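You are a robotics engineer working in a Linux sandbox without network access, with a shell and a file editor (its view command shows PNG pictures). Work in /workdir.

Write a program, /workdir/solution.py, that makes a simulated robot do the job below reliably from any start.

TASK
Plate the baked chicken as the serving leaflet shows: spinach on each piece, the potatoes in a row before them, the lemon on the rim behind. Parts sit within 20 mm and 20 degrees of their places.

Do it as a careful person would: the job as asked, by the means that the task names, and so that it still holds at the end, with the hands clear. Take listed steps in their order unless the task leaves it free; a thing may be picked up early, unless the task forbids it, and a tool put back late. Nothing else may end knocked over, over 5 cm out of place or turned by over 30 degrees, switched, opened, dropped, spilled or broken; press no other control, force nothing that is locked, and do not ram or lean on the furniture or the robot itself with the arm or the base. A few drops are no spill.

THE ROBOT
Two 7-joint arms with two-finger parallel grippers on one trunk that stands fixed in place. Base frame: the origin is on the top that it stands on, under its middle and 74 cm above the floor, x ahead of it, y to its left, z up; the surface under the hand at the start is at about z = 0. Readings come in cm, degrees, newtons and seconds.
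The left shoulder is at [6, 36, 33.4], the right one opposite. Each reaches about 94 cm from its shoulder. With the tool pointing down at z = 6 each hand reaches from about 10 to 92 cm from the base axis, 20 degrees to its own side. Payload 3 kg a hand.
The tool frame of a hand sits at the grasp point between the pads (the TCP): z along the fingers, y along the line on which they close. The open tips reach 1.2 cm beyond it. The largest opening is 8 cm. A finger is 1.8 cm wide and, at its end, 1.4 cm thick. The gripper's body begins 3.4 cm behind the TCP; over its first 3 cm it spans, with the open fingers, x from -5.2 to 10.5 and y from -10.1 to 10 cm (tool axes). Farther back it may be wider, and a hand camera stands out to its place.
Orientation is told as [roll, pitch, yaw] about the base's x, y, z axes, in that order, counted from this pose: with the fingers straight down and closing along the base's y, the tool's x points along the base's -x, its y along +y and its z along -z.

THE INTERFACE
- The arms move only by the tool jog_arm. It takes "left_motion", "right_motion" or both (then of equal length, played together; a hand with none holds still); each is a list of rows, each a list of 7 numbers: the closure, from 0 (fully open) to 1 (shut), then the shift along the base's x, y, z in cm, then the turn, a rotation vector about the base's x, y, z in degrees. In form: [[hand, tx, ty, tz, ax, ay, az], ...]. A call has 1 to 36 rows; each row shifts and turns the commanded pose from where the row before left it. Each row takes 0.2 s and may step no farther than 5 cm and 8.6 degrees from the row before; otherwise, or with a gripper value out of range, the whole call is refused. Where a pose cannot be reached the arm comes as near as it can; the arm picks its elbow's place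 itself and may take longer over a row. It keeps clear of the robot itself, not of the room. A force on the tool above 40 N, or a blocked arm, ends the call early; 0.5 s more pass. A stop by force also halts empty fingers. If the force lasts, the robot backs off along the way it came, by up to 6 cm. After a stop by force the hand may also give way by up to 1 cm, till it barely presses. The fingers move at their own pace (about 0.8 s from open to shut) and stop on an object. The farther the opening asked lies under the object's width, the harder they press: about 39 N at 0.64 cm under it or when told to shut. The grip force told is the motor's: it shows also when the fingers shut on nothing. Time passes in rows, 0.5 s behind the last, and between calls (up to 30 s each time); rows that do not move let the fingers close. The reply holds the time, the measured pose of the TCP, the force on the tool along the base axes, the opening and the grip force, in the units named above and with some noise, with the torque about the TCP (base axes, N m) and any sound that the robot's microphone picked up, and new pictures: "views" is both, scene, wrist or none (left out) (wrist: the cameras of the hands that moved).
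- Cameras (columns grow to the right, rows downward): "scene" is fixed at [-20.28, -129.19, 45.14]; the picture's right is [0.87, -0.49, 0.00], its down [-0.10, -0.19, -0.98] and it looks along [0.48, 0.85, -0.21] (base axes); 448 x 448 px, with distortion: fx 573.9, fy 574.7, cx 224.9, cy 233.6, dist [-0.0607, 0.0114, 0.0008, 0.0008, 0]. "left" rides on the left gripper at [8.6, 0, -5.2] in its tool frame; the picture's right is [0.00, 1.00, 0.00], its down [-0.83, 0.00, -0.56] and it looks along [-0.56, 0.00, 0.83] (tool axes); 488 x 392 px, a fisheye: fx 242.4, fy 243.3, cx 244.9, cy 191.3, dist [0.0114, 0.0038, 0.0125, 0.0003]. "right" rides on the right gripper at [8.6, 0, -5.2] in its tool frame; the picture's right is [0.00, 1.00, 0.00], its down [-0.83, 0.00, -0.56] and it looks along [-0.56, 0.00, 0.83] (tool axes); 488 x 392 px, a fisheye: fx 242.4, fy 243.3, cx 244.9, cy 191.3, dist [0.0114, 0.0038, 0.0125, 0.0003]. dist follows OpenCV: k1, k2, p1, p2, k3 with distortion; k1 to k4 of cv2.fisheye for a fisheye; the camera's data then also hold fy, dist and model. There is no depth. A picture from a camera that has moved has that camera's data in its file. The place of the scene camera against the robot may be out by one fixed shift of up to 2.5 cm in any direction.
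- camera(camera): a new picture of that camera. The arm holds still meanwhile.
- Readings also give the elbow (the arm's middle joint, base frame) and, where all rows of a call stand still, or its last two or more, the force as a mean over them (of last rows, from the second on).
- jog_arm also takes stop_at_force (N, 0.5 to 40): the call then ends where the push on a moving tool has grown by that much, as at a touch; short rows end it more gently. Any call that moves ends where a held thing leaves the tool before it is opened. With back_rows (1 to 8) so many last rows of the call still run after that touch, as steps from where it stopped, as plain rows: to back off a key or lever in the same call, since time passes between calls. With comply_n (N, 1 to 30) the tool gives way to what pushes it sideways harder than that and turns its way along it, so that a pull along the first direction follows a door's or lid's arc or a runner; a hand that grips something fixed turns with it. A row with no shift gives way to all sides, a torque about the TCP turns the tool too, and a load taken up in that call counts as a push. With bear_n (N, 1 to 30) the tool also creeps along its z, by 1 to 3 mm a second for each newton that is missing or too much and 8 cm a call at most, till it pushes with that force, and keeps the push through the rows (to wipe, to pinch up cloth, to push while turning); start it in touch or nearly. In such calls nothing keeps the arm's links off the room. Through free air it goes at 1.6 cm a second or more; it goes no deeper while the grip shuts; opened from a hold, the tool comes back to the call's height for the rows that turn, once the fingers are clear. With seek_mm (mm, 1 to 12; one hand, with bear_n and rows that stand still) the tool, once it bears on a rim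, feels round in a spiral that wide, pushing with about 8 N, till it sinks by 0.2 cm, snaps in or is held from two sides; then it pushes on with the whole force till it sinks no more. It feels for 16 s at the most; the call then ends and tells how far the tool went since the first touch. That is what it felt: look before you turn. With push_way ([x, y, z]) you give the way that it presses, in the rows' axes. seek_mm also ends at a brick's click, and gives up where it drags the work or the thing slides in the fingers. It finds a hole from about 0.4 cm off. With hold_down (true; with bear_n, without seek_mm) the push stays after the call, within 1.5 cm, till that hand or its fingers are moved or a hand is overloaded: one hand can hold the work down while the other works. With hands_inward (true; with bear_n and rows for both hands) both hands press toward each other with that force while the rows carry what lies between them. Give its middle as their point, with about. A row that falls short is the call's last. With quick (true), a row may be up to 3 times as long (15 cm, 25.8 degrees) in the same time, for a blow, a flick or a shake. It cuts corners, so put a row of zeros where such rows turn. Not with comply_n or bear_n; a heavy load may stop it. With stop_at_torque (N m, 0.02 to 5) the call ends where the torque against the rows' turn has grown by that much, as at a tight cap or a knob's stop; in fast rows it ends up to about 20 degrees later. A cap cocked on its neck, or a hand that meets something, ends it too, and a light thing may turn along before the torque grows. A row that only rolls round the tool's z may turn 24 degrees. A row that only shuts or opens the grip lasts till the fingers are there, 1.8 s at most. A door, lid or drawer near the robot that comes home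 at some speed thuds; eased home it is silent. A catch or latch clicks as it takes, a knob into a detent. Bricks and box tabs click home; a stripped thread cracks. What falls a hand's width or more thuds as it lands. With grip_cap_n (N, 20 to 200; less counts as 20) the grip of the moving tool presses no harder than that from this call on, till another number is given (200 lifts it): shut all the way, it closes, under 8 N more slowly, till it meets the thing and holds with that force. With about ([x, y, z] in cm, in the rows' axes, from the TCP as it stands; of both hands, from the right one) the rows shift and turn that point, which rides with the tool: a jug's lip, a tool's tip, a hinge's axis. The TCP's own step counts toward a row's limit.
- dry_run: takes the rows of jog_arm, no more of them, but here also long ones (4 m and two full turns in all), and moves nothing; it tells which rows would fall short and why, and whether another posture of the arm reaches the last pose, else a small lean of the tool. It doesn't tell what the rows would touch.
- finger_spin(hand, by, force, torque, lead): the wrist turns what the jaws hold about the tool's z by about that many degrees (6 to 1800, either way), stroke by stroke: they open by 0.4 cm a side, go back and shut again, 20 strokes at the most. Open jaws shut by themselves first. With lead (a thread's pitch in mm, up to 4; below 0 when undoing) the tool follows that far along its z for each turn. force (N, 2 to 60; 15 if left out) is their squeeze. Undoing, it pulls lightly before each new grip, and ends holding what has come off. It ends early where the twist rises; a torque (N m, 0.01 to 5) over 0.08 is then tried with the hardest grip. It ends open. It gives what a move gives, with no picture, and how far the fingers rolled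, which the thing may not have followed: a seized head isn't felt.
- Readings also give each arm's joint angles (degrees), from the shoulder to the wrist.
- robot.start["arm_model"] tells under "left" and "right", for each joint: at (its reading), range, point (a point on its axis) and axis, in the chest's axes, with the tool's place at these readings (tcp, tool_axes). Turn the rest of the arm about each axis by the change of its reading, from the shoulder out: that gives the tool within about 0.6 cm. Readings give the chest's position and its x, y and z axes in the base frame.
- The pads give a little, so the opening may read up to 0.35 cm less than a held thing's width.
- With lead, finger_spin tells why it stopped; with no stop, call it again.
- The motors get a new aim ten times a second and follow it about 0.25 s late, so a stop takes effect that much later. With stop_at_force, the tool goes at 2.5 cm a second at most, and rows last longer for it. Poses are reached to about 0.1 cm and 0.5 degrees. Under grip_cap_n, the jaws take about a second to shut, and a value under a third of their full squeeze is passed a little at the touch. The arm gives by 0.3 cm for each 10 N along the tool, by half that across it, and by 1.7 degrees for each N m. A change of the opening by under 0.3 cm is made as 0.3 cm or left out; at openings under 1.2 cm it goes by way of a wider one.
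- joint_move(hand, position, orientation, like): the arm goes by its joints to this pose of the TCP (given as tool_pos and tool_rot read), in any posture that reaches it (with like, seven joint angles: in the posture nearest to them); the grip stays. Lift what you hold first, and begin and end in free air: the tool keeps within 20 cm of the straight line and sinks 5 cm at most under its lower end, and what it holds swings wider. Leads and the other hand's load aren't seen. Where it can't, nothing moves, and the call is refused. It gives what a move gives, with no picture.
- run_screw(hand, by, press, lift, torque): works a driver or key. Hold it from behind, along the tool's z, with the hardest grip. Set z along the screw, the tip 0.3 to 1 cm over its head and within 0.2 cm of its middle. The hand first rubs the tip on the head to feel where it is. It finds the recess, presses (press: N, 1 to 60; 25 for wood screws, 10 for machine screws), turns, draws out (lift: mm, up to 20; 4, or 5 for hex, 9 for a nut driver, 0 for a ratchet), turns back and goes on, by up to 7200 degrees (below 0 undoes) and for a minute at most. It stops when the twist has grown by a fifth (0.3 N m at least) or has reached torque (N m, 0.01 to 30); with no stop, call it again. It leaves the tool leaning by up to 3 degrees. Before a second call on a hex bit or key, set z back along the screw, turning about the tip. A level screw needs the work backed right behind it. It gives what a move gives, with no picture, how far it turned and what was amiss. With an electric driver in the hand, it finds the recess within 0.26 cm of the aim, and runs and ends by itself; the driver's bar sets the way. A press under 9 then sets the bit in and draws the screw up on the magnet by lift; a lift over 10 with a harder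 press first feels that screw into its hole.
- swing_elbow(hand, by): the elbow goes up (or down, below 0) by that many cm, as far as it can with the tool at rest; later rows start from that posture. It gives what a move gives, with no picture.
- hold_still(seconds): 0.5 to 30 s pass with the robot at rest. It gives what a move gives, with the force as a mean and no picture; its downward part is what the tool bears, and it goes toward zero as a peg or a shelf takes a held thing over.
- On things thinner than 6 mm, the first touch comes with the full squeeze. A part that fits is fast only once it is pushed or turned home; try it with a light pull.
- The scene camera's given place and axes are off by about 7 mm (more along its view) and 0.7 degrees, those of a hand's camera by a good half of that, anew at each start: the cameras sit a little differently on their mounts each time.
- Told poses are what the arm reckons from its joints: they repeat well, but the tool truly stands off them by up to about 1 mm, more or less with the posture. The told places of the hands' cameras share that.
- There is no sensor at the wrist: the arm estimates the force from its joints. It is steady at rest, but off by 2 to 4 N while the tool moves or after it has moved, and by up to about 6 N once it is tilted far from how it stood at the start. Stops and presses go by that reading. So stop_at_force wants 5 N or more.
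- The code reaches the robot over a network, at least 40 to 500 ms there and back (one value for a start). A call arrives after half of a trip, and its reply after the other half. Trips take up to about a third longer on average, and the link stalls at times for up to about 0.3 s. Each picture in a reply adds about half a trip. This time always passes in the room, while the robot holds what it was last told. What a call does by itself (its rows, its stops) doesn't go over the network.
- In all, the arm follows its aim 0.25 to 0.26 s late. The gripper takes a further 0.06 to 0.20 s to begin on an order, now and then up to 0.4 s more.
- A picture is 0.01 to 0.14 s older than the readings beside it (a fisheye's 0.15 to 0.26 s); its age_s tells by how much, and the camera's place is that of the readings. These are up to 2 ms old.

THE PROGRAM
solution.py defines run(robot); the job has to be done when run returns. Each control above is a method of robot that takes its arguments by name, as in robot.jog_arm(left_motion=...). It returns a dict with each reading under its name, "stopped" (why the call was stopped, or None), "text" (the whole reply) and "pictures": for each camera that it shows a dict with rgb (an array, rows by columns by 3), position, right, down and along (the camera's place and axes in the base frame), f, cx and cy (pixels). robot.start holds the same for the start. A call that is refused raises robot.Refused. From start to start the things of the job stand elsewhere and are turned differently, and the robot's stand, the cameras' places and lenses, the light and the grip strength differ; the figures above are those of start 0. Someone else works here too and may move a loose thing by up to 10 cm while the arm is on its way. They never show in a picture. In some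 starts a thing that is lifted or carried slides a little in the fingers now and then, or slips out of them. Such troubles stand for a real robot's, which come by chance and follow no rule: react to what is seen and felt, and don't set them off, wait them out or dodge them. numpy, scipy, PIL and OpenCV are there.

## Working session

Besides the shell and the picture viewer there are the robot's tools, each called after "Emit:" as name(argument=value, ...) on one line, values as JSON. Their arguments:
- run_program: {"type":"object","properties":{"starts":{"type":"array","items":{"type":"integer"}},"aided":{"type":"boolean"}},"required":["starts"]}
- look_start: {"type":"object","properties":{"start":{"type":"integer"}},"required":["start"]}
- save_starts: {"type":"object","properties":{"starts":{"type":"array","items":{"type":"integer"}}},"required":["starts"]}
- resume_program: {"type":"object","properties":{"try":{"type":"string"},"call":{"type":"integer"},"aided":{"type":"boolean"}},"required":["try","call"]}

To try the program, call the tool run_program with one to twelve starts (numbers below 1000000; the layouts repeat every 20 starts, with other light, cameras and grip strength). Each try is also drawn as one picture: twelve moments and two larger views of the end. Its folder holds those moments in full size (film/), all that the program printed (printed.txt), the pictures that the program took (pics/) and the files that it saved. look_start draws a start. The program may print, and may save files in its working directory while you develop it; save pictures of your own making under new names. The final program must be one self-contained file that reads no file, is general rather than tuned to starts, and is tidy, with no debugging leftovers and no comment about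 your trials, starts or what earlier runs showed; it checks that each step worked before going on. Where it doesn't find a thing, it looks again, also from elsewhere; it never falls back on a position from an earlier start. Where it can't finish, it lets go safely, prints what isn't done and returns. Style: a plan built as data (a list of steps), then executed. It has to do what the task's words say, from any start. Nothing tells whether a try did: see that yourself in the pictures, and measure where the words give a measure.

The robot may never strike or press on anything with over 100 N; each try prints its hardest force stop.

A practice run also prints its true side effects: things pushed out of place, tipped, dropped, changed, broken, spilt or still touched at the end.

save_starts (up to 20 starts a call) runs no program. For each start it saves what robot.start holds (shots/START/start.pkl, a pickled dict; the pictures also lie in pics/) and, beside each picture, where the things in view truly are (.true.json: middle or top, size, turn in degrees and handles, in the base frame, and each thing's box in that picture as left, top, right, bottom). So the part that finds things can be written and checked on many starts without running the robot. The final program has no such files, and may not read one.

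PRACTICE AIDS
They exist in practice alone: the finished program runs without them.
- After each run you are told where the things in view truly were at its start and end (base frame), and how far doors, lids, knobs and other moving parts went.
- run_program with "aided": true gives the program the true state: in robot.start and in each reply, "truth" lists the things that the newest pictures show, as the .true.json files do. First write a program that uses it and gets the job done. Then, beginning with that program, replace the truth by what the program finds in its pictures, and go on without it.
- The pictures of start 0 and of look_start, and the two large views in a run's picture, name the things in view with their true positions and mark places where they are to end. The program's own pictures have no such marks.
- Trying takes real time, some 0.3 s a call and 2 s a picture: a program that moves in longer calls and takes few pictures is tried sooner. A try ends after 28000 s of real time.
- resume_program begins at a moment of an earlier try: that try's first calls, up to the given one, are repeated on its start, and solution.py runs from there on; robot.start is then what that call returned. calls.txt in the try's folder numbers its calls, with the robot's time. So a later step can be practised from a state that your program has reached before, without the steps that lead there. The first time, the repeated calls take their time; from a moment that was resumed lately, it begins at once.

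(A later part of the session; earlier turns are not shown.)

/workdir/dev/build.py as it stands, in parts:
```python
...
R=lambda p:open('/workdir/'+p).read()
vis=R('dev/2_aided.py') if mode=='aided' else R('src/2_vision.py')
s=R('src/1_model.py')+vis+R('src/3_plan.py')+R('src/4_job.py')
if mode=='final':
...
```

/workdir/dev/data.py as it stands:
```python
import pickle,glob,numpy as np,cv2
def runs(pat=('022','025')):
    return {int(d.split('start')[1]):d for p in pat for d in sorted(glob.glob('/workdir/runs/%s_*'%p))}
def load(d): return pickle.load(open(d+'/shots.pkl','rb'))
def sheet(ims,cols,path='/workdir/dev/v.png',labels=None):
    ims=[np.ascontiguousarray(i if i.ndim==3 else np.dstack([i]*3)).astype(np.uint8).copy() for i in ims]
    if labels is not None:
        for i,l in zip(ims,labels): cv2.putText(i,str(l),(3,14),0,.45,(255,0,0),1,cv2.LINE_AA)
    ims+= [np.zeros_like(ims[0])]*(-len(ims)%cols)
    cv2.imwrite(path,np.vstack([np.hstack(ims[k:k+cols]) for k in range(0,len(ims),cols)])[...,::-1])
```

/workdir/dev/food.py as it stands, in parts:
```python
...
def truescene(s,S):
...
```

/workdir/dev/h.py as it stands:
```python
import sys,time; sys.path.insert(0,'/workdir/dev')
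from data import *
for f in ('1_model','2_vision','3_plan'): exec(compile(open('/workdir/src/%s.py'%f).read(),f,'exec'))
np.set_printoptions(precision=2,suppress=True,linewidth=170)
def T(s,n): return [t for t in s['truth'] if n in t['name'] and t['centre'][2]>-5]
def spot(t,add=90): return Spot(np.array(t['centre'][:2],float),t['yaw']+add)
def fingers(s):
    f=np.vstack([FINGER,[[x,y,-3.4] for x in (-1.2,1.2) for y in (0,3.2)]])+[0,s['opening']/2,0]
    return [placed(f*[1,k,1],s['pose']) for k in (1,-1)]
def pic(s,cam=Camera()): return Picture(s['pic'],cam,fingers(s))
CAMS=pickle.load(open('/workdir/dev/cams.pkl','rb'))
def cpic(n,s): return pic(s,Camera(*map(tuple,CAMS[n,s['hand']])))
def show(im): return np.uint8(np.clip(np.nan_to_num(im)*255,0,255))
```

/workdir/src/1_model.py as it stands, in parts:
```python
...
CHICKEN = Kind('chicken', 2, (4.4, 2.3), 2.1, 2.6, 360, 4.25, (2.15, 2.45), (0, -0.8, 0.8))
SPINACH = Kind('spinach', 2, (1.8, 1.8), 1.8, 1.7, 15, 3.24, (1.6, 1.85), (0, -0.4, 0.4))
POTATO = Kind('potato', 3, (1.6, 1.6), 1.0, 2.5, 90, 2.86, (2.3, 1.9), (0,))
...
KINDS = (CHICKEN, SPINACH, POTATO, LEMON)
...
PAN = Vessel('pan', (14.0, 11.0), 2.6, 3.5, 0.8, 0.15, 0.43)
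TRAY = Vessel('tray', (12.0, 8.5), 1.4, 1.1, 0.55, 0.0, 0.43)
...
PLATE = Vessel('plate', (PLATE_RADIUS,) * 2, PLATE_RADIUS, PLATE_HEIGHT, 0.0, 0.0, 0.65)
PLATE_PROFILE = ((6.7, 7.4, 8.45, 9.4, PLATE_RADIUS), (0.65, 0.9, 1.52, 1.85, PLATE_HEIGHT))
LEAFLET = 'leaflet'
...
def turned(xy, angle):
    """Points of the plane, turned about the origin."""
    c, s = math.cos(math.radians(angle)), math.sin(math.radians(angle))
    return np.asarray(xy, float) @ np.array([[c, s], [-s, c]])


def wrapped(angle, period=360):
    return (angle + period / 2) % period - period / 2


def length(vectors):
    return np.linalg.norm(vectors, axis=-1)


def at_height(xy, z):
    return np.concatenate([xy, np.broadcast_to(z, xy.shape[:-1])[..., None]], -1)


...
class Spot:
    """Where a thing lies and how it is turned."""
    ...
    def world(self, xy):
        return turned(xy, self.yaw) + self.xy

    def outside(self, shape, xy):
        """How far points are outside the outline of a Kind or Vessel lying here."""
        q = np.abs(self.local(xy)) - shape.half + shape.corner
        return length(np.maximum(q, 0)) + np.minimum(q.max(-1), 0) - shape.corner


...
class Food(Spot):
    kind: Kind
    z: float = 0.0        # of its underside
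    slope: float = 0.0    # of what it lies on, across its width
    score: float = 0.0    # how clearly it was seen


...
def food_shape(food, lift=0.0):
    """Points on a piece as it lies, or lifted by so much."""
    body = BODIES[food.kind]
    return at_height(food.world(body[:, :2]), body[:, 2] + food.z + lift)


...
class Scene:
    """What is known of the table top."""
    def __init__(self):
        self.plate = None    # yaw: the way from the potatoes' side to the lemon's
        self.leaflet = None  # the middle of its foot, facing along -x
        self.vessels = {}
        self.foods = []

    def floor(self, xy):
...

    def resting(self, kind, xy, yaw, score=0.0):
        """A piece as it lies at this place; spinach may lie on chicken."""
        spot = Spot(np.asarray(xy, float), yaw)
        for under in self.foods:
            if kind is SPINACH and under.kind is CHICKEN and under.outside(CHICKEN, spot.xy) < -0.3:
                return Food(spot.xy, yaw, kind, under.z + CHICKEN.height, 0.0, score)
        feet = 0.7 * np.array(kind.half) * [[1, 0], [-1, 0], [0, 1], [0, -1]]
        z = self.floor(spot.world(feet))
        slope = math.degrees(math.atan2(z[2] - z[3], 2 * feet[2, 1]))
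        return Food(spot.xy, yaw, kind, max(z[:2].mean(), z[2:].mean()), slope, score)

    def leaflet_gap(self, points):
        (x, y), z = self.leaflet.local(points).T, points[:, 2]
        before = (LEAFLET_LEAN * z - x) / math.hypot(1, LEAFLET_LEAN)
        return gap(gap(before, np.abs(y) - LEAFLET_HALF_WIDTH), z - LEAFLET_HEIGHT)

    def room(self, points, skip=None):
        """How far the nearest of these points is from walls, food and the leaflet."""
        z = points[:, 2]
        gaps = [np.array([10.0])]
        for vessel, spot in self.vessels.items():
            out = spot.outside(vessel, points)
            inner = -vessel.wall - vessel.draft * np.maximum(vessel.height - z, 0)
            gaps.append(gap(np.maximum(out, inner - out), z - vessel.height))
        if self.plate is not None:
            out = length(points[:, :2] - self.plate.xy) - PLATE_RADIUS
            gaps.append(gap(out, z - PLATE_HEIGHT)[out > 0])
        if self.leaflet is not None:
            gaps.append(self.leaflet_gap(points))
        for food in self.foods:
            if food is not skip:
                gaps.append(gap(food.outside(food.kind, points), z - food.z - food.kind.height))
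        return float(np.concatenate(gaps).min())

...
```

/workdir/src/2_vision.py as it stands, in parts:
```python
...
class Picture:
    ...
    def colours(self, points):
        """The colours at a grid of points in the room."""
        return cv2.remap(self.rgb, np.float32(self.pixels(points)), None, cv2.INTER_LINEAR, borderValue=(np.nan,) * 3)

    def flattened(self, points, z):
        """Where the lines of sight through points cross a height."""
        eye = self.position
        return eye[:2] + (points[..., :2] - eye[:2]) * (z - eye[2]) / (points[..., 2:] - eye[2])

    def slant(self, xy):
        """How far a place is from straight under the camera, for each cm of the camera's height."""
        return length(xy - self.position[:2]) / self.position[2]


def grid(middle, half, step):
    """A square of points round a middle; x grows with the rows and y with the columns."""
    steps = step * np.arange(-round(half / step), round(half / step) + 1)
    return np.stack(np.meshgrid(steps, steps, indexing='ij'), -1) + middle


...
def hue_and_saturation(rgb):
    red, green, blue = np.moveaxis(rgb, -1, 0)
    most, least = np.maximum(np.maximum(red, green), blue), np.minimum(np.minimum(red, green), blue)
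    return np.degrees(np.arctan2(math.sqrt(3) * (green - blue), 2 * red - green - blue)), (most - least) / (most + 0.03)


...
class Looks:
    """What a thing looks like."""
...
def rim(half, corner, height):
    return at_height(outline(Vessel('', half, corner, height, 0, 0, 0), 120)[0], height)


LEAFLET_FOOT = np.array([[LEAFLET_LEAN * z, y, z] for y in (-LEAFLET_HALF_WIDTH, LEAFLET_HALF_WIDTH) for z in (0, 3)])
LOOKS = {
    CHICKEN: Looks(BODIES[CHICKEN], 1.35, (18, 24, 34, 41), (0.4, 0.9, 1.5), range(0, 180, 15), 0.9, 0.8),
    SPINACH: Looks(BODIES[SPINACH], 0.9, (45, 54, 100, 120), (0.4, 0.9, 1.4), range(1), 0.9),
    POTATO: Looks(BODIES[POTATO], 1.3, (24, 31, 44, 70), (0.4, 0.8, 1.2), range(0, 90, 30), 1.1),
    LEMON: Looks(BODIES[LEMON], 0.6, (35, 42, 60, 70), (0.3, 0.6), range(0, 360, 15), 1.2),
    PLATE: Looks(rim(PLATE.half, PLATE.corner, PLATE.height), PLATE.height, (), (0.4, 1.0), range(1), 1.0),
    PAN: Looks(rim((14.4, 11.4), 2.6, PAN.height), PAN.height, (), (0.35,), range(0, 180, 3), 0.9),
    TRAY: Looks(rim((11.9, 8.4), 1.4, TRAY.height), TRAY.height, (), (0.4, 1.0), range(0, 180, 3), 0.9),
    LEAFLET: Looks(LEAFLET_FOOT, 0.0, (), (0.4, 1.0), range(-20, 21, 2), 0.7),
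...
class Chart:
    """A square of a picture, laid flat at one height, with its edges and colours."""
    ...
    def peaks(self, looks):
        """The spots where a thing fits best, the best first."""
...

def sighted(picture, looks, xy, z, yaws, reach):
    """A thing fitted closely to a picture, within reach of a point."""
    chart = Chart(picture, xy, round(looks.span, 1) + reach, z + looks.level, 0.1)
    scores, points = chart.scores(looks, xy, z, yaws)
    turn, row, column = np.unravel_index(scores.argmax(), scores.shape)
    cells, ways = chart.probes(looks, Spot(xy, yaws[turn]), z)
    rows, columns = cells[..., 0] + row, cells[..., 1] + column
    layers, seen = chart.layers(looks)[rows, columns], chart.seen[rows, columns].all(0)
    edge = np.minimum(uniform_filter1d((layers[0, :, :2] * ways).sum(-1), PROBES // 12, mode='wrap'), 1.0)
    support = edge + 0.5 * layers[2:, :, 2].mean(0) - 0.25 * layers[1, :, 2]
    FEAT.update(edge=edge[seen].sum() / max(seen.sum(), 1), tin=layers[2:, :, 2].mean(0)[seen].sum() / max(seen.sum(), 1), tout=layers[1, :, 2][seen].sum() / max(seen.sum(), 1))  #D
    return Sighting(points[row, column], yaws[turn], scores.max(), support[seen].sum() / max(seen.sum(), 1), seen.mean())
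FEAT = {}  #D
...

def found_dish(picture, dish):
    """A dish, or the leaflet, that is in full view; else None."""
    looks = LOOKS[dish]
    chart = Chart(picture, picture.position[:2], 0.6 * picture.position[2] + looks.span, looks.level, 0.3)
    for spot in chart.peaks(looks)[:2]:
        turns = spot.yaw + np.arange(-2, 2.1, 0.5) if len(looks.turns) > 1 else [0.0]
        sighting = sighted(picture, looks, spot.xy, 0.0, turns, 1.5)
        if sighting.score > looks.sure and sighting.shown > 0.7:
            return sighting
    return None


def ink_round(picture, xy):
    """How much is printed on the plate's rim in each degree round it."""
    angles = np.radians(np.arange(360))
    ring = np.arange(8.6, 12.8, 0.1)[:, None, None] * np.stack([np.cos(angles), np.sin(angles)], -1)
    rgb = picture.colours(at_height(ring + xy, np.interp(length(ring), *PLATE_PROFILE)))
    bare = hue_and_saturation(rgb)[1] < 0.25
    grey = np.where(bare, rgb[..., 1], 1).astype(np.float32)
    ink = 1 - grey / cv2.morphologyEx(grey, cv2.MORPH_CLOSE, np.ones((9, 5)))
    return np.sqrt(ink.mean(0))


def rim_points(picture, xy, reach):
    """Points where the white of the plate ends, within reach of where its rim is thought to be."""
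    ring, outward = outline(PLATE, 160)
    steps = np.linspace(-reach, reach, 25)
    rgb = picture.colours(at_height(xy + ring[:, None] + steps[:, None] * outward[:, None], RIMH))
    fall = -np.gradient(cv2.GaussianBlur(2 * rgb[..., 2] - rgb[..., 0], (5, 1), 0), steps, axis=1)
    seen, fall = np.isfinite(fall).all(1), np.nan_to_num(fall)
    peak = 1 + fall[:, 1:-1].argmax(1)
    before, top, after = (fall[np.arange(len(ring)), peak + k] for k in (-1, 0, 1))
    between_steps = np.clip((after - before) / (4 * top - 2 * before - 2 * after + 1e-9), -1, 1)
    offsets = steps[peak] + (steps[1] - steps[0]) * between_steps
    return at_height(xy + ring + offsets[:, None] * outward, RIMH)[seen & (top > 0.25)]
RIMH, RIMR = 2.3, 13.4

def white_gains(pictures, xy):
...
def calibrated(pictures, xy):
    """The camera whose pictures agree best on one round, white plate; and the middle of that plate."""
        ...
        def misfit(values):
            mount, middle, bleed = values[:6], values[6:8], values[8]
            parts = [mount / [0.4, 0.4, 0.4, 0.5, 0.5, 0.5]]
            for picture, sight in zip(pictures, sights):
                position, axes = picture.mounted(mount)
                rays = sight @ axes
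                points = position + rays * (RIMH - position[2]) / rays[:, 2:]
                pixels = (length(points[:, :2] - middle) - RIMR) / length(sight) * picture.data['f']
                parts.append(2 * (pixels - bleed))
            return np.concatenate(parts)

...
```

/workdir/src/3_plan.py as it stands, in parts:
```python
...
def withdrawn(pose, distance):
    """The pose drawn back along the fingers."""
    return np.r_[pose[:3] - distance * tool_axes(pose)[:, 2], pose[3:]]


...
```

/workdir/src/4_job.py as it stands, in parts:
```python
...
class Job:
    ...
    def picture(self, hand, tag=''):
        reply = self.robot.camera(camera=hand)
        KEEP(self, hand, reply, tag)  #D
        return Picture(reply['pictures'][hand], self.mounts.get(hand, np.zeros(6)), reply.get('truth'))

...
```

```bash
cd /workdir; python3 - <<'E'
s=open('src/2_vision.py').read()
s=s.replace("RIMH, RIMR = 2.3, 13.4\n","\n").replace('RIMH','EDGE_HEIGHT').replace('RIMR','EDGE_RADIUS')
s=s.replace("LEAFLET_FOOT = ","EDGE_RADIUS, EDGE_HEIGHT = 13.27, 2.05  # of the plate, as it shows\nLEAFLET_FOOT = ")
s=s.replace("PLATE: Looks(rim(PLATE.half, PLATE.corner, PLATE.height), PLATE.height,","PLATE: Looks(rim((EDGE_RADIUS,) * 2, EDGE_RADIUS, EDGE_HEIGHT), EDGE_HEIGHT,")
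s=s.replace("parts = [mount / [0.4, 0.4, 0.4, 0.5, 0.5, 0.5]]","parts = [mount / [0.3, 0.3, 0.5, 0.4, 0.4, 0.4], [bleed / 0.2]]")
open('src/2_vision.py','w').write(s)
E
cat > dev/cam.py <<'E'
exec(open('dev/h.py').read())
R=runs(); cams={}; inks=[]; M=[]
for n,d in R.items():
    S=load(d)
    for h in('left','right'):
        t=T(S[0],'plate')[0]; ss=[s for s in S if s['tag']=='cal' and s['hand']==h]
        c,m=calibrated([pic(s) for s in ss],np.array(t['centre'][:2])+.3); cams[n,h]=(c.mount,c.gains); M.append([*c.mount,FEAT['bleed']])
        for s in ss: inks.append((np.roll(ink_round(pic(s,c),m),-int(t['yaw']+90)),n))
pickle.dump(cams,open('dev/cams.pkl','wb')); print(np.mean(M,0),np.std(M,0))
I=np.array([i for i,n in inks]); pickle.dump(inks,open('dev/inks.pkl','wb'))
cv2.imwrite('dev/v.png',cv2.resize(show(I*2),None,fx=3,fy=2,interpolation=0))
m=I[0::5].mean(0)+I[1::5].mean(0); m=np.convolve(np.r_[m[-2:],m,m[:2]],np.ones(5)/5,'valid')[::5]; d=np.round((m-m.min())/np.ptp(m)*9).astype(int); print(''.join(map(str,d)))
ref=np.interp(np.arange(360),np.arange(0,360,5),d,period=360); ref-=ref.mean()
for k in range(5):
    e=[wrapped(np.argmax([np.roll(ref,a)@i for a in range(360)])) for i in I[k::5]]; print(k,np.mean(e),np.abs(e).max(),np.std(e))
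E
python3 dev/cam.py; cat > dev/evd.py <<'E'
exec(open('dev/h.py').read()); exec(open('dev/food.py').read().split('def truescene')[1].join(['def truescene','']))
R=runs(); res={}
for n,d in R.items():
    S=load(d); sc=truescene(S[0],S)
    for i in (0,1,7,8):
        s=S[i]; p=cpic(n,s) if i else pic(s)
        for nm,dish,tr in (('plate',PLATE,sc.plate),('pan',PAN,sc.vessels[PAN]),('tray',TRAY,sc.vessels[TRAY]),('leaf',LEAFLET,sc.leaflet)):
            t0=time.time(); f=found_dish(p,dish); dt=time.time()-t0
            res.setdefault((i,nm),[]).append([*(f.xy-tr.xy),wrapped(f.yaw-tr.yaw,180)*(nm!='plate'),f.score,f.shown,dt] if f else [np.nan]*5+[dt])
for k,v in res.items():
    v=np.array(v); ok=np.isfinite(v[:,0]); good=ok&(length(v[:,:2])<2)
    print(k,'found',ok.sum(),'wrong',(ok&~good).sum(),v[ok&~good,3].round(2),'t %.2f'%v[:,5].mean(),*(['mean',v[good,:3].mean(0),'max',np.abs(v[good,:3]).max(0),'score',v[good,3].min().round(2),np.median(v[good,3]).round(2)] if good.any() else []))
E
OMP_NUM_THREADS=1 python3 dev/evd.py
```

```text
[-0.03  0.   -0.03  0.13 -0.18 -0.    0.1 ] [0.23 0.25 0.44 0.28 0.31 0.31 0.12]
126787300543001111136756873767768575873448886446963224327324578654569882
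0 0.025 1.0 0.3526683994916471
1 -0.125 1.0 0.4575751304430782
2 -0.1 1.0 0.43588989435406733
3 1.325 36.0 7.753668486593942
4 -0.225 1.0 0.47368238303741045
(0, 'plate') found 17 wrong 0 [] t 0.05 mean [-0.11 -0.16  0.  ] max [0.54 0.6  0.  ] score 1.17 1.46
(0, 'pan') found 0 wrong 0 [] t 0.81
(0, 'tray') found 2 wrong 0 [] t 0.66 mean [-0.2  -0.12  0.25] max [0.24 0.3  0.5 ] score 1.46 1.47
(0, 'leaf') found 11 wrong 2 [0.77 0.74] t 0.62 mean [-0.07 -0.27  0.11] max [0.54 1.43 1.  ] score 0.74 0.84
(1, 'plate') found 0 wrong 0 [] t 0.07
(1, 'pan') found 0 wrong 0 [] t 0.80
(1, 'tray') found 0 wrong 0 [] t 0.64
(1, 'leaf') found 20 wrong 0 [] t 0.45 mean [-0.01  0.01  0.07] max [0.19 0.35 0.5 ] score 0.84 0.88
(7, 'plate') found 7 wrong 0 [] t 0.04 mean [-0.02 -0.16  0.  ] max [0.12 0.33 0.  ] score 1.25 1.46
(7, 'pan') found 0 wrong 0 [] t 0.81
(7, 'tray') found 20 wrong 0 [] t 0.53 mean [ 0.14 -0.19  0.03] max [0.36 0.34 0.5 ] score 1.16 1.39
(7, 'leaf') found 12 wrong 6 [0.71 0.79 0.78 0.82 0.77 0.73] t 0.56 mean [ 0.12 -0.28  0.  ] max [0.25 0.4  0.5 ] score 0.84 0.89
(8, 'plate') found 1 wrong 0 [] t 0.05 mean [-0.03  0.04  0.  ] max [0.03 0.04 0.  ] score 1.45 1.45
(8, 'pan') found 0 wrong 0 [] t 0.81
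(8, 'tray') found 9 wrong 9 [0.9  0.97 0.91 0.92 0.97 0.95 0.95 0.95 0.94] t 0.61
(8, 'leaf') found 6 wrong 6 [0.8  0.72 0.75 0.73 0.81 0.77] t 0.62
```

```bash
cd /workdir; cat >> dev/h.py <<'E'
def truescene(s,S):
    sc=Scene()
    for nm in ('plate','pan','tray','leaflet'):
        t=[t for q in [s]+S for t in T(q,nm)][0]
        if nm=='plate': sc.plate=spot(t)
        elif nm=='leaflet': sp=spot(t); sc.leaflet=Spot(sp.world([-9.65,0]),sp.yaw)
        else: sc.vessels[PAN if nm=='pan' else TRAY]=spot(t)
    sc.foods=[sc.resting(CHICKEN,t['centre'][:2],t['yaw']) for t in T(s,'chicken')]
    return sc
E
sed -i "s/^PLATE_INK = .*/PLATE_INK = '126787300543001111136756873767768575873448886446963224327324578654569882'/" src/2_vision.py
OMP_NUM_THREADS=1 python3 - <<'E'
exec(open('dev/h.py').read())
R=runs(); ims=[]; acc={}
for n,d in R.items():
    S=load(d); sc=truescene(S[0],S)
    for dish,i in ((PAN,8),(TRAY,7)):
        p=cpic(n,S[i]); tr=sc.vessels[dish]
        f=sighted(p,LOOKS[dish],tr.xy,0.,tr.yaw+np.arange(-2,2.1,.5),1.5)
        if n<46: print(n,dish.name,f.xy-tr.xy,f.yaw-tr.yaw,'%.2f %.2f %.2f'%(f.fit,f.score,f.shown),FEAT)
        g=at_height(tr.world(grid([0,0],17,.1)),dish.height); acc.setdefault(dish.name,[]).append(p.colours(g))
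    p=pic(S[0]); f=sighted(p,LOOKS[PLATE],sc.plate.xy,0.,[0.],1.5)
    if f.score<1.3: print(n,'plate',f.xy-sc.plate.xy,f.fit,f.score,f.shown,FEAT); ims.append(cv2.resize(show(p.rgb),(341,341)))
for k,v in acc.items():
    m=np.nanmean(v,0); ims+=[show(m),show(np.dstack([hue_and_saturation(m)[1]]*3))]
    sat=np.nanmean([hue_and_saturation(x)[1] for x in v],0)
    a,b=(144,114) if k=='pan' else (119,84)
    for nm,pr in (('x+',sat[170+a-12:170+a+10,130:210].mean(1)),('x-',sat[170-a+12:170-a-10:-1,130:210].mean(1)),('y+',sat[130:210,170+b-12:170+b+10].mean(0)),('y-',sat[130:210,170-b+12:170-b-10:-1].mean(0))): print(k,nm,(pr*100).round().astype(int))
sheet(ims,4)
E
```

```text
40 pan [-0.5  0.4] 0.0 1.10 0.70 0.99 {'edge': np.float64(0.4816668004837411), 'tin': np.float64(0.4605547854774877), 'tout': np.float64(0.028655072262412623)}
40 tray [ 0.2 -0.3] 0.5 1.85 1.41 1.00 {'edge': np.float64(0.9621142924795145), 'tin': np.float64(0.8954776128133138), 'tout': np.float64(0.013627407451470694)}
40 plate [-0.5 -0.3] 1.732019 1.2029174607548174 1.0 {'edge': np.float64(0.7162992081285076), 'tin': np.float64(0.9945324261983236), 'tout': np.float64(0.04259189963340759)}
41 pan [ 0.5 -0.4] 0.5 1.01 0.75 0.94 {'edge': np.float64(0.5161792319151937), 'tin': np.float64(0.4857547336154514), 'tout': np.float64(0.04229257636600071)}
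41 tray [ 0.2 -0.2] 0.0 1.94 1.24 1.00 {'edge': np.float64(0.8441253264325247), 'tin': np.float64(0.7901166280110677), 'tout': np.float64(0.013293787837028503)}
41 plate [-0.4 -0.4] 1.7040762 1.1961509327003883 1.0 {'edge': np.float64(0.7083495741612912), 'tin': np.float64(0.9800657431284586), 'tout': np.float64(0.008926073089241982)}
42 pan [-0.3  0.3] -0.5 0.99 0.80 0.86 {'edge': np.float64(0.5527545055208496), 'tin': np.float64(0.5170602453760353), 'tout': np.float64(0.02517670033925987)}
42 tray [ 0.1 -0.2] 0.5 1.85 1.27 1.00 {'edge': np.float64(0.794141974669008), 'tin': np.float64(0.9537772337595621), 'tout': np.float64(0.018239287038644154)}
43 pan [-0.4 -0.4] 0.5 1.13 0.80 0.90 {'edge': np.float64(0.5569918287824812), 'tin': np.float64(0.49112701416015625), 'tout': np.float64(0.002627166724482248)}
43 tray [0.1 0.2] 0.5 1.95 1.38 1.00 {'edge': np.float64(0.9621936097415335), 'tin': np.float64(0.8378032048543295), 'tout': np.float64(0.0)}
44 pan [-0.3 -0.4] 0.0 1.04 0.84 0.82 {'edge': np.float64(0.575340883797926), 'tin': np.float64(0.5416631095017059), 'tout': np.float64(0.00674515962600708)}
44 tray [ 0.2 -0.2] -0.5 1.87 1.38 1.00 {'edge': np.float64(0.9122716687808127), 'tin': np.float64(0.9423123995463053), 'tout': np.float64(0.018817587445179623)}
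45 pan [-0.4 -0.5] 0.0 1.08 0.77 0.94 {'edge': np.float64(0.5193278958098476), 'tin': np.float64(0.49152569240993926), 'tout': np.float64(0.00024251842664347754)}
45 tray [0.2 0. ] -0.5 2.06 1.46 1.00 {'edge': np.float64(0.9997714380211583), 'tin': np.float64(0.9343318939208984), 'tout': np.float64(0.02238176514705022)}
47 plate [-0.7  0.1] 1.28268 0.8893764539804249 1.0 {'edge': np.float64(0.4847064637816982), 'tin': np.float64(0.9146920839945475), 'tout': np.float64(0.21070430676142374)}
48 plate [-0.2  0.1] 1.6548738 1.2268974997126185 1.0 {'edge': np.float64(0.7529303307765006), 'tin': np.float64(0.9604198137919108), 'tout': np.float64(0.024971043070157368)}
49 plate [0.1 0.2] 1.2314483 0.8357848942762501 1.0 {'edge': np.float64(0.44019835360596077), 'tin': np.float64(1.0), 'tout': np.float64(0.41765379905700684)}
51 plate [ 0.1 -0.4] 1.851485 1.2770971730428278 1.0 {'edge': np.float64(0.7847865359682276), 'tin': np.float64(0.9979844093322754), 'tout': np.float64(0.0267262061436971)}
53 plate [-0.3 -0.2] 1.3444531 0.9147593187733646 1.0 {'edge': np.float64(0.5461962644110526), 'tin': np.float64(0.993791421254476), 'tout': np.float64(0.5133306185404459)}
58 plate [0.3 0. ] 1.6838157 1.2198361577465107 1.0 {'edge': np.float64(0.7324683490483531), 'tin': np.float64(0.9786780675252279), 'tout': np.float64(0.007884988561272621)}
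pan x+ [15 12 11 11 13 15 19 25 33 41 47 50 51 52 52 52 53 53 53 53 53 54]
pan x- [14  9  6  5  5  7 10 14 20 25 29 32 33 34 34 35 36 36 37 37 38 38]
pan y+ [19 12  7  6  6  8 11 17 26 36 41 43 44 44 45 45 45 44 44 44 44 44]
pan y- [17 10  6  4  4  5  7 11 17 24 29 32 33 34 35 35 35 35 36 36 36 36]
tray x+ [ 3  3  4  6 10 14 18 20 20 19 21 27 35 42 47 50 52 53 53 53 53 53]
tray x- [ 1  1  2  2  4  7 11 15 17 18 16 16 19 24 30 34 36 37 38 38 37 37]
tray y+ [ 1  1  2  2  3  5  8 13 16 14 12 13 18 25 30 32 34 34 34 34 34 34]
tray y- [ 3  3  3  3  4  6  9 14 17 16 13 13 17 24 31 37 40 41 42 42 42 42]
```

View /workdir/dev/v.png

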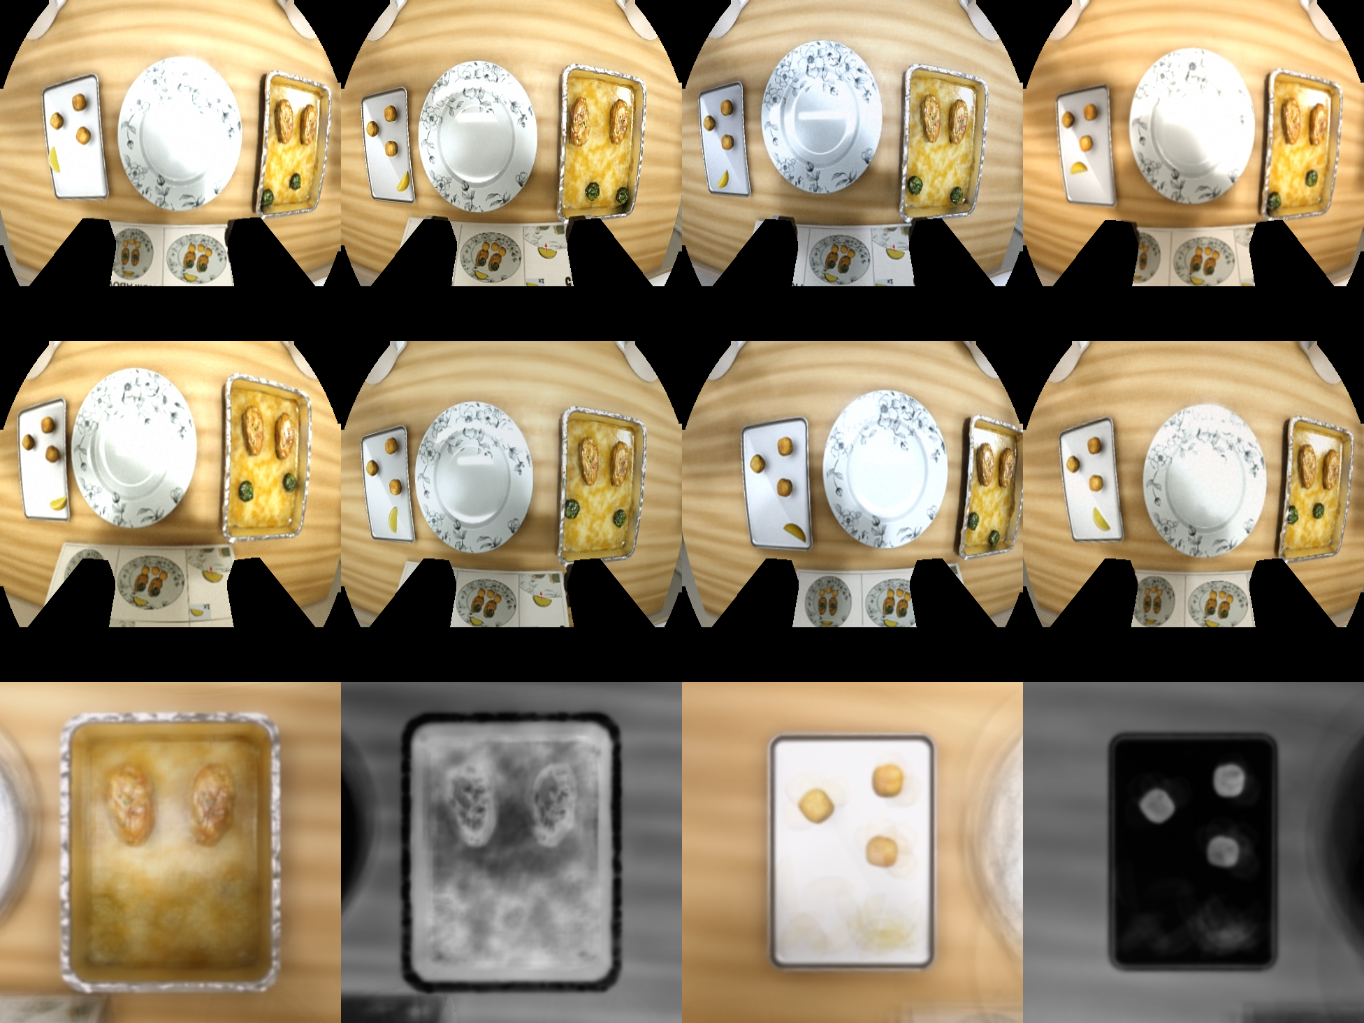

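```bash
cd /workdir; python3 - <<'E'
s=open('src/2_vision.py').read()
s=s.replace("PAN: Looks(rim((14.4, 11.4), 2.6, PAN.height), PAN.height, (), (0.35,), range(0, 180, 3), 0.9)","PAN: Looks(rim(PAN.half, PAN.corner, PAN.height), PAN.height, (), (0.4,), range(0, 180, 3), 1.0)")
s=s.replace("TRAY: Looks(rim((11.9, 8.4), 1.4, TRAY.height), TRAY.height, (), (0.4, 1.0), range(0, 180, 3), 0.9)","TRAY: Looks(rim(TRAY.half, TRAY.corner, TRAY.height), TRAY.height, (), (0.9, 1.5), range(0, 180, 3), 1.08)")
s=s.replace('''def sighted(picture, looks, xy, z, yaws, reach):
    """A thing fitted closely to a picture, within reach of a point."""
    chart = Chart(picture, xy, round(looks.span, 1) + reach, z + looks.level, 0.1)
''','''def sighted(picture, looks, xy, z, yaws, reach, step=0.1):
    """A thing fitted closely to a picture, within reach of a point."""
    chart = Chart(picture, xy, looks.span + reach, z + looks.level, step)
''')
s=s.replace("def found_dish(picture, dish):","def found_dish(picture, dish, step=0.1):").replace("0.0, turns, 1.5)","0.0, turns, 1.5, step)")
a=s.index('def ink_round('); b=s.index('def rim_points(')
s=s[:a]+'''def plate_heading(picture, xy):
    """The way from the plate's thickest flowers to its far side, from how the print runs round its rim."""
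    angles = np.arange(360)
    ring = np.arange(8.6, 12.8, 0.1)[:, None, None] * np.stack([np.cos(np.radians(angles)), np.sin(np.radians(angles))], -1)
    rgb = picture.colours(at_height(ring + xy, np.interp(length(ring), *PLATE_PROFILE)))
    grey = np.float32(np.where(hue_and_saturation(rgb)[1] < 0.25, rgb[..., 1] + 0.02, 1))
    ink = np.sqrt(np.mean(1 - grey / cv2.morphologyEx(grey, cv2.MORPH_CLOSE, np.ones((9, 5))), 0))
    pattern = np.interp(angles, angles[::5], [int(digit) for digit in PLATE_PRINT], period=360)
    return wrapped(float(np.argmax([np.roll(pattern - pattern.mean(), angle) @ ink for angle in angles])))


'''+s[b:]
s=s.replace("PLATE_INK = '","# How thickly the plate's rim is printed, from 0 to 9, in steps of 5 degrees from its far side on.\nPLATE_PRINT = '")
s+='''

def dish_in_place(picture, dish, spot):
    """A known dish fitted anew; the same if too little of it shows; None if it is no longer there."""
    looks = LOOKS[dish]
    sighting = sighted(picture, looks, spot.xy, 0.0, spot.yaw + np.array([0] if dish is PLATE else [-0.5, 0, 0.5]), 0.5)
    if sighting.shown > 0.4 and sighting.score < 0.65 * looks.sure:
        return None
    return sighting if sighting.shown > 0.8 and sighting.score > looks.sure else spot


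def observe_dishes(scene, picture, seek):
    """Follows the dishes under the camera, and looks for those named if they aren't known."""
    for dish in (PLATE, PAN, TRAY):
        spot = scene.dishes.get(dish)
        if spot is not None and picture.slant(spot.xy) > 0.5 or spot is None and dish not in seek:
            continue
        seen = spot and dish_in_place(picture, dish, spot)
        if seen is None:
            seen = found_dish(picture, dish)
            if seen and dish is PLATE:
                seen = Spot(seen.xy, plate_heading(picture, seen.xy))
        scene.dishes[dish] = seen


# ------------------------------------------------------------------ finding the food

STEEP = 0.6    # the slant up to which food is looked for
DOUBT = 0.2    # by how much a piece may fall short of its score where one is expected


def lying_at(scene, picture, kind, spot, z):
    """The piece that lies where the line of sight through a spot at a height meets something to lie on."""
    for level in np.arange(5.0, 0.4, -0.25):
        food = scene.resting(kind, picture.flattened(np.r_[spot.xy, z], level), spot.yaw)
        if food.z + LOOKS[kind].level >= level:
            break
    return food


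def refitted(scene, picture, food, reach, turn):
    """A piece fitted to a picture within some reach and turn of a guess, and the share of it in view."""
    kind = food.kind
    turns = {SPINACH: [0], POTATO: range(-45, 45, 5)}.get(kind, range(-turn, turn + 1, 3))
    sighting = sighted(picture, LOOKS[kind], food.xy, food.z, food.yaw + np.array(turns), reach)
    return scene.resting(kind, sighting.xy, sighting.yaw), sighting


def sightings(scene, picture, chart, kind):
    """Pieces that may lie in view, each with how far its score is over what is asked."""
    looks, found = LOOKS[kind], []
    guesses = [food for food in scene.foods if food.kind is kind and picture.slant(food.xy) < STEEP]
    expected = len(guesses)
    for spot in chart.peaks(looks):
        food = lying_at(scene, picture, kind, spot, chart.z)
        if len(guesses) < expected + kind.count + 2 and picture.slant(food.xy) < STEEP and scene.may_show(food, picture.position):
            guesses.append(food)
    for number, guess in enumerate(guesses):
        fits = [refitted(scene, picture, replace(guess, yaw=guess.yaw + turn), 0.8, 12)
                for turn in ((0, 180) if kind is CHICKEN else (0,))]
        known = number < expected
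        food, sighting = fits[-1] if fits[-1][1].fit > fits[0][1].fit + 0.1 * known else fits[0]
        ALL.append((food, sighting, known, dict(FEAT), [f[1].fit for f in fits]))  #D
        if sighting.shown > 0.65 and scene.may_show(food, picture.position):
            found.append((sighting.score - looks.sure + DOUBT * known, food))
        elif known:
            found.append((0.01, guess))
    return sorted(found, key=lambda item: -item[0])
ALL = []  #D


def observe_food(scene, picture):
    """Brings the food under the camera up to date."""
    chart = Chart(picture, picture.position[:2], STEEP * picture.position[2] + 7, 1.7, 0.2)
    for kind in KINDS:
        found = sightings(scene, picture, chart, kind)
        scene.foods = [food for food in scene.foods if food.kind is not kind or picture.slant(food.xy) >= STEEP]
        settled = [food for food in scene.foods if KINDS.index(food.kind) <= KINDS.index(kind)]
        accepted = []
        for margin, food in found:
            if margin > 0 and len(accepted) < kind.count and not any(food.overlaps(other) for other in settled + accepted):
                accepted.append(food)
        scene.foods += accepted


def confirmed(scene, picture, food):
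    """The piece as it is seen from close by; None if it is not where it was thought to be."""
    seen, sighting = refitted(scene, picture, food, 1.5, 21)
    ALL.append((seen, sighting, True, dict(FEAT), []))  #D
    near = length(seen.xy - food.xy) < 0.9 and abs(seen.yaw - food.yaw) < (46 if food.kind is POTATO else 13)
    return seen if near and sighting.score > LOOKS[food.kind].sure - DOUBT else None
'''
open('src/2_vision.py','w').write(s)

s=open('src/1_model.py').read()
s=s.replace('''    score: float = 0.0    # how clearly it was seen
''','''
    def rides_on(self, other):
        return self.z > other.z + 1.5 and other.outside(other.kind, self.xy) < 0

    def overlaps(self, other):
        """Whether the two would fill much the same room."""
        return abs(self.z - other.z) < 1.5 and other.outside(other.kind, self.xy) < 0.35 * self.kind.half[1]
''')
s=s.replace('''        self.plate = None    # yaw: the way from the potatoes' side to the lemon's
        self.leaflet = None  # the middle of its foot, facing along -x
        self.vessels = {}
        self.foods = []
''','''        self.dishes = {}
        self.leaflet = None  # the middle of its foot, facing along -x
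        self.foods = []

    @property
    def plate(self):
        """Its yaw is the way from the potatoes' side to the lemon's."""
        return self.dishes.get(PLATE)

    @property
    def vessels(self):
        return {dish: spot for dish, spot in self.dishes.items() if dish is not PLATE and spot is not None}
''')
s=s.replace("def resting(self, kind, xy, yaw, score=0.0):","def resting(self, kind, xy, yaw):").replace("under.z + CHICKEN.height, 0.0, score)","under.z + CHICKEN.height)").replace(", slope, score)",", slope)")
s=s.replace('''    def room(self, points, skip=None):''','''    def may_show(self, food, eye):
        """Whether a piece can lie there and be seen: not within the pan's wall, and not through the leaflet."""
        pan = self.dishes.get(PAN)
        if pan is not None and abs(pan.outside(PAN, food.xy) + 0.9) < 0.9:
            return False
        return self.leaflet is None or self.leaflet_gap(np.linspace(eye, [*food.xy, food.z + 1], 30)).min() > 0

    def room(self, points, skip=None):''')
open('src/1_model.py','w').write(s)
s=open('dev/h.py').read()
s=s.replace("sc.plate=spot(t)","sc.dishes[PLATE]=spot(t)").replace("sc.vessels[PAN if","sc.dishes[PAN if")
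open('dev/h.py','w').write(s)
E
sed -i "s/^exec(open('dev\/h.py').read()); exec.*/exec(open('dev\/h.py').read())/; s/f=found_dish(p,dish);/f=found_dish(p,dish,.1 if i else .25);/; s/^        for nm,dish,tr in \(.*\):$/        for nm,dish,tr in \1:\n            if (i,nm) in ((1,'pan'),(1,'tray'),(0,'pan'),(0,'tray'),(0,'leaf'),(7,'leaf'),(8,'leaf')): continue/" dev/evd.py
OMP_NUM_THREADS=1 python3 dev/evd.py
cat > dev/ev2.py <<'E'
# fresh-scene evaluation of the food finder on every logged overhead picture
exec(open('dev/h.py').read()); cv2.setNumThreads(1)
R=runs(); out=[]; res=[]; part=int(sys.argv[1]); t0=time.time(); cnt=0
for n,d in list(R.items())[part::2]:
    S=load(d)
    for i,s in enumerate(S):
        if s['tag'] not in('close','plate','survey','lost','search','pre') or (n in(51,58) and i>50): continue
        p=cpic(n,s); sc=truescene(s,S); ALL.clear()
        if s['tag']=='pre':
            tcp=withdrawn(s['pose'],-6)[:2]; c=[(length(tcp-t['centre'][:2]),k,t) for k in KINDS for t in T(s,k.name)]; dd,k,t=min(c,key=lambda x:x[0])
            if dd>1.2: continue
            confirmed(sc,p,sc.resting(k,np.add(t['centre'][:2],(.2,-.2)),t['yaw']+2))
        else:
            sc.foods=[]; cnt+=1; observe_food(sc,p)
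            for k in KINDS:
                ts=T(s,k.name)
                for t in ts:
                    f=Food(np.array(t['centre'][:2]),t['yaw'],k,t['foot_top_z'][0])
                    vis=np.isfinite(p.colours(food_shape(f)[None])[0,:,0]).mean()
                    if vis>.9 and p.slant(f.xy)<STEEP-.03 and not any(g.kind is k and length(g.xy-f.xy)<1 for g in sc.foods): res.append(('miss',n,i,k.name,f.xy,f.yaw))
                for g in sc.foods:
                    if g.kind is k and not any(length(g.xy-t['centre'][:2])<1 for t in ts): res.append(('false',n,i,k.name,g.xy,g.yaw))
        for f,sg,known,ft,fits in ALL:
            kind=f.kind; ts=T(s,kind.name); ds=[length(f.xy-t['centre'][:2]) for t in ts]; j=int(np.argmin(ds)) if ds else -1
            near=[k.name for k in KINDS for t in T(s,k.name) if spot(t,0).outside(k,f.xy)<.3]
            out.append(dict(n=n,i=i,tag=s['tag'],kind=kind.name,xy=f.xy,yaw=f.yaw,fit=sg.fit,score=sg.score,shown=sg.shown,j=j,d=ds[j] if ds else 99,dyaw=wrapped(f.yaw-ts[j]['yaw'],kind.repeat) if ds else 0,near=near,off=p.slant(f.xy),fits=fits,z=f.z,**ft))
print(cnt,(time.time()-t0)/cnt)
pickle.dump((out,res),open('dev/ev%d.pkl'%part,'wb'))
E
cat > dev/ev2r.py <<'E'
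import pickle,numpy as np
out=[];res=[]
for k in (0,1): a,b=pickle.load(open('dev/ev%d.pkl'%k,'rb')); out+=a; res+=b
np.set_printoptions(precision=2,suppress=True,linewidth=170)
pc=lambda L,q:np.percentile(L or [0],q)
for k in ('chicken','spinach','potato','lemon'):
    O=[o for o in out if o['kind']==k and o['shown']>.65 and o['tag']!='pre']
    P=[o for o in O if o['d']<1]; neg=[o for o in O if o['d']>=1 and k not in o['near']]; Q=[o for o in out if o['kind']==k and o['tag']=='pre']
    print(k,len(P),{w:[(r[1],r[2]) for r in res if r[0]==w and r[3]==k][:6]+[sum(r[0]==w and r[3]==k for r in res)] for w in('miss','false')})
    for nm,X in (('top',P),('pre',Q)): print('  ',nm,'d',pc([o['d'] for o in X],(50,90,99,100)),'dyaw',pc([abs(o['dyaw']) for o in X],(50,90,99,100)),'score',pc([o['score'] for o in X],(0,1,5,50)),'shown',pc([o['shown'] for o in X],(0,5)))
    print('   neg bare',pc([o['score'] for o in neg if not o['near']],(50,95,99,100)),'on food',pc([o['score'] for o in neg if o['near']],(50,95,99,100)))
    if k=='chicken': print('   flip margin',pc([abs(np.diff(o['fits'])[0])*(1 if abs(o['dyaw'])<90 else -1) for o in P],(0,1,5,25,50)))
E
export OMP_NUM_THREADS=1 OPENBLAS_NUM_THREADS=1; time (python3 dev/ev2.py 0 & python3 dev/ev2.py 1; wait); python3 dev/ev2r.py
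```

```text
(0, 'plate') found 19 wrong 0 [] t 0.03 mean [-0.11 -0.13  0.  ] max [0.64 0.6  0.  ] score 1.02 1.46
(1, 'plate') found 0 wrong 0 [] t 0.08
(1, 'leaf') found 20 wrong 0 [] t 0.50 mean [-0.01  0.01  0.07] max [0.19 0.35 0.5 ] score 0.84 0.88
(7, 'plate') found 7 wrong 0 [] t 0.05 mean [-0.02 -0.16  0.  ] max [0.12 0.33 0.  ] score 1.25 1.46
(7, 'pan') found 0 wrong 0 [] t 0.89
(7, 'tray') found 20 wrong 0 [] t 0.62 mean [-0.07 -0.05 -0.03] max [0.23 0.22 1.  ] score 1.3 1.38
(8, 'plate') found 1 wrong 0 [] t 0.06 mean [-0.03  0.04  0.  ] max [0.03 0.04 0.  ] score 1.45 1.45
(8, 'pan') found 20 wrong 0 [] t 0.69 mean [ 0.01 -0.02 -0.03] max [0.18 0.18 1.  ] score 1.42 1.47
(8, 'tray') found 0 wrong 0 [] t 0.76
216 1.0799089670181274
243 1.085600269184191
chicken 458 {'miss': [(53, 8), (59, 14), 2], 'false': [0]}
   top d [0.1  0.2  0.45 0.99] dyaw [  1.     2.   159.45 179.  ] score [0.79 0.95 1.05 1.25] shown [0.91 1.  ]
   pre d [0.22 0.29 0.45 0.45] dyaw [1. 2. 2. 2.] score [1.   1.02 1.09 1.17] shown [1. 1.]
   neg bare [0.51 0.67 0.76 0.83] on food [0.55 0.68 0.75 0.76]
   flip margin [-0.09 -0.    0.12  0.27  0.41]
spinach 394 {'miss': [0], 'false': [0]}
   top d [0.12 0.21 0.33 0.97] dyaw [4. 7. 7. 7.] score [0.75 1.06 1.13 1.33] shown [0.82 1.  ]
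   pre d [0.14 0.29 0.34 0.36] dyaw [2. 2. 2. 2.] score [0.25 0.57 1.21 1.33] shown [1. 1.]
   neg bare [0.42 0.6  0.75 0.9 ] on food [0.53 0.73 0.88 1.04]
potato 412 {'miss': [(40, 39), (40, 43), (42, 33), (42, 37), (42, 41), (42, 47), 23], 'false': [0]}
   top d [0.12 0.22 0.36 0.63] dyaw [ 4.   10.   20.89 45.  ] score [0.74 0.95 1.12 1.47] shown [0.73 1.  ]
   pre d [0.2  0.32 0.42 0.45] dyaw [3. 7. 8. 8.] score [1.2  1.22 1.28 1.4 ] shown [1. 1.]
   neg bare [0.65 0.85 0.93 1.07] on food [0.78 0.95 1.01 1.09]
lemon 176 {'miss': [(48, 44), 1], 'false': [0]}
   top d [0.12 0.22 0.46 0.52] dyaw [1.   2.   5.25 7.  ] score [1.18 1.25 1.32 1.47] shown [0.75 1.  ]
   pre d [0.2  0.3  0.52 0.54] dyaw [1.   1.   2.94 4.  ] score [1.33 1.33 1.36 1.45] shown [1. 1.]
   neg bare [0.53 0.8  0.87 0.93] on food [0.68 0.8  0.85 0.92]
real	4m24.554s
user	8m12.751s
sys	0m1.967s
```

```bash
cd /workdir; cat > dev/ev2s.py <<'E'
exec(open('dev/h.py').read())
out=[];res=[]
for k in (0,1): a,b=pickle.load(open('dev/ev%d.pkl'%k,'rb')); out+=a; res+=b
R=runs(); cache={}
def get(n,i):
    if n not in cache: cache.clear(); cache[n]=load(R[n])
    return cache[n][i]
def crop(n,i,xy): return show(cpic(n,get(n,i)).colours(at_height(grid(xy,7,.1),1.7)))
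ims=[];lab=[]
for w,n,i,k,xy,yaw in res[:30]:
    sc=[o['score'] for o in out if (o['n'],o['i'],o['kind'])==(n,i,k) and length(o['xy']-xy)<1.2]
    ims.append(crop(n,i,xy)); lab.append('%d/%d %s %s'%(n,i,k[0],'%.2f'%max(sc) if sc else '-'))
for o in [o for o in out if o['d']<1 and (o['d']>.5 or o['kind']=='chicken' and abs(o['dyaw'])>20 or o['kind']=='potato' and abs(o['dyaw'])>18 and o['score']>1.1) or o['tag']=='pre' and o['score']<.9][:20]:
    ims.append(crop(o['n'],o['i'],o['xy'])); lab.append('%d/%d %s %.1f %d'%(o['n'],o['i'],o['kind'][0],o['d'],o['dyaw']))
sheet(ims,10,labels=lab)
E={}
for o in out:
    if o['d']<.6:
        s=get(o['n'],o['i']); t=T(s,o['kind'])[o['j']]; e=o['xy']-t['centre'][:2]
        E.setdefault((o['kind'],o['tag'] if o['tag'] in('pre','close') else 'wide'),[]).append([*turned(e,-s['pose'][5]),*turned(e,-t['yaw'])])
for k in sorted(E): print(k,len(E[k]),'hand frame',np.mean(E[k],0)[:2],np.std(E[k],0)[:2],'food frame',np.mean(E[k],0)[2:])
E
python3 dev/ev2s.py
```

```text
('chicken', 'close') 104 hand frame [-0.03 -0.04] [0.1  0.08] food frame [-0.04 -0.04]
('chicken', 'pre') 50 hand frame [-0.13 -0.1 ] [0.12 0.08] food frame [-0.11 -0.1 ]
('chicken', 'wide') 350 hand frame [ 0.02 -0.05] [0.08 0.08] food frame [ 0.02 -0.05]
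('lemon', 'close') 113 hand frame [-0.06 -0.04] [0.1 0.1] food frame [ 0.03 -0.01]
('lemon', 'pre') 54 hand frame [-0.18  0.01] [0.09 0.1 ] food frame [ 0.13 -0.01]
('lemon', 'wide') 63 hand frame [-0.07 -0.08] [0.08 0.1 ] food frame [ 0.02 -0.02]
('potato', 'close') 165 hand frame [-0.01  0.01] [0.11 0.12] food frame [-0.04 -0.02]
('potato', 'pre') 63 hand frame [-0.16  0.  ] [0.11 0.07] food frame [-0.03 -0.11]
('potato', 'wide') 246 hand frame [-0.03 -0.03] [0.09 0.1 ] food frame [-0.04 -0.04]
('spinach', 'close') 126 hand frame [-0.05 -0.02] [0.09 0.09] food frame [-0.01  0.  ]
('spinach', 'pre') 46 hand frame [-0.14 -0.03] [0.09 0.08] food frame [-0.03 -0.03]
('spinach', 'wide') 266 hand frame [-0.03 -0.01] [0.09 0.1 ] food frame [-0.04 -0.02]
```

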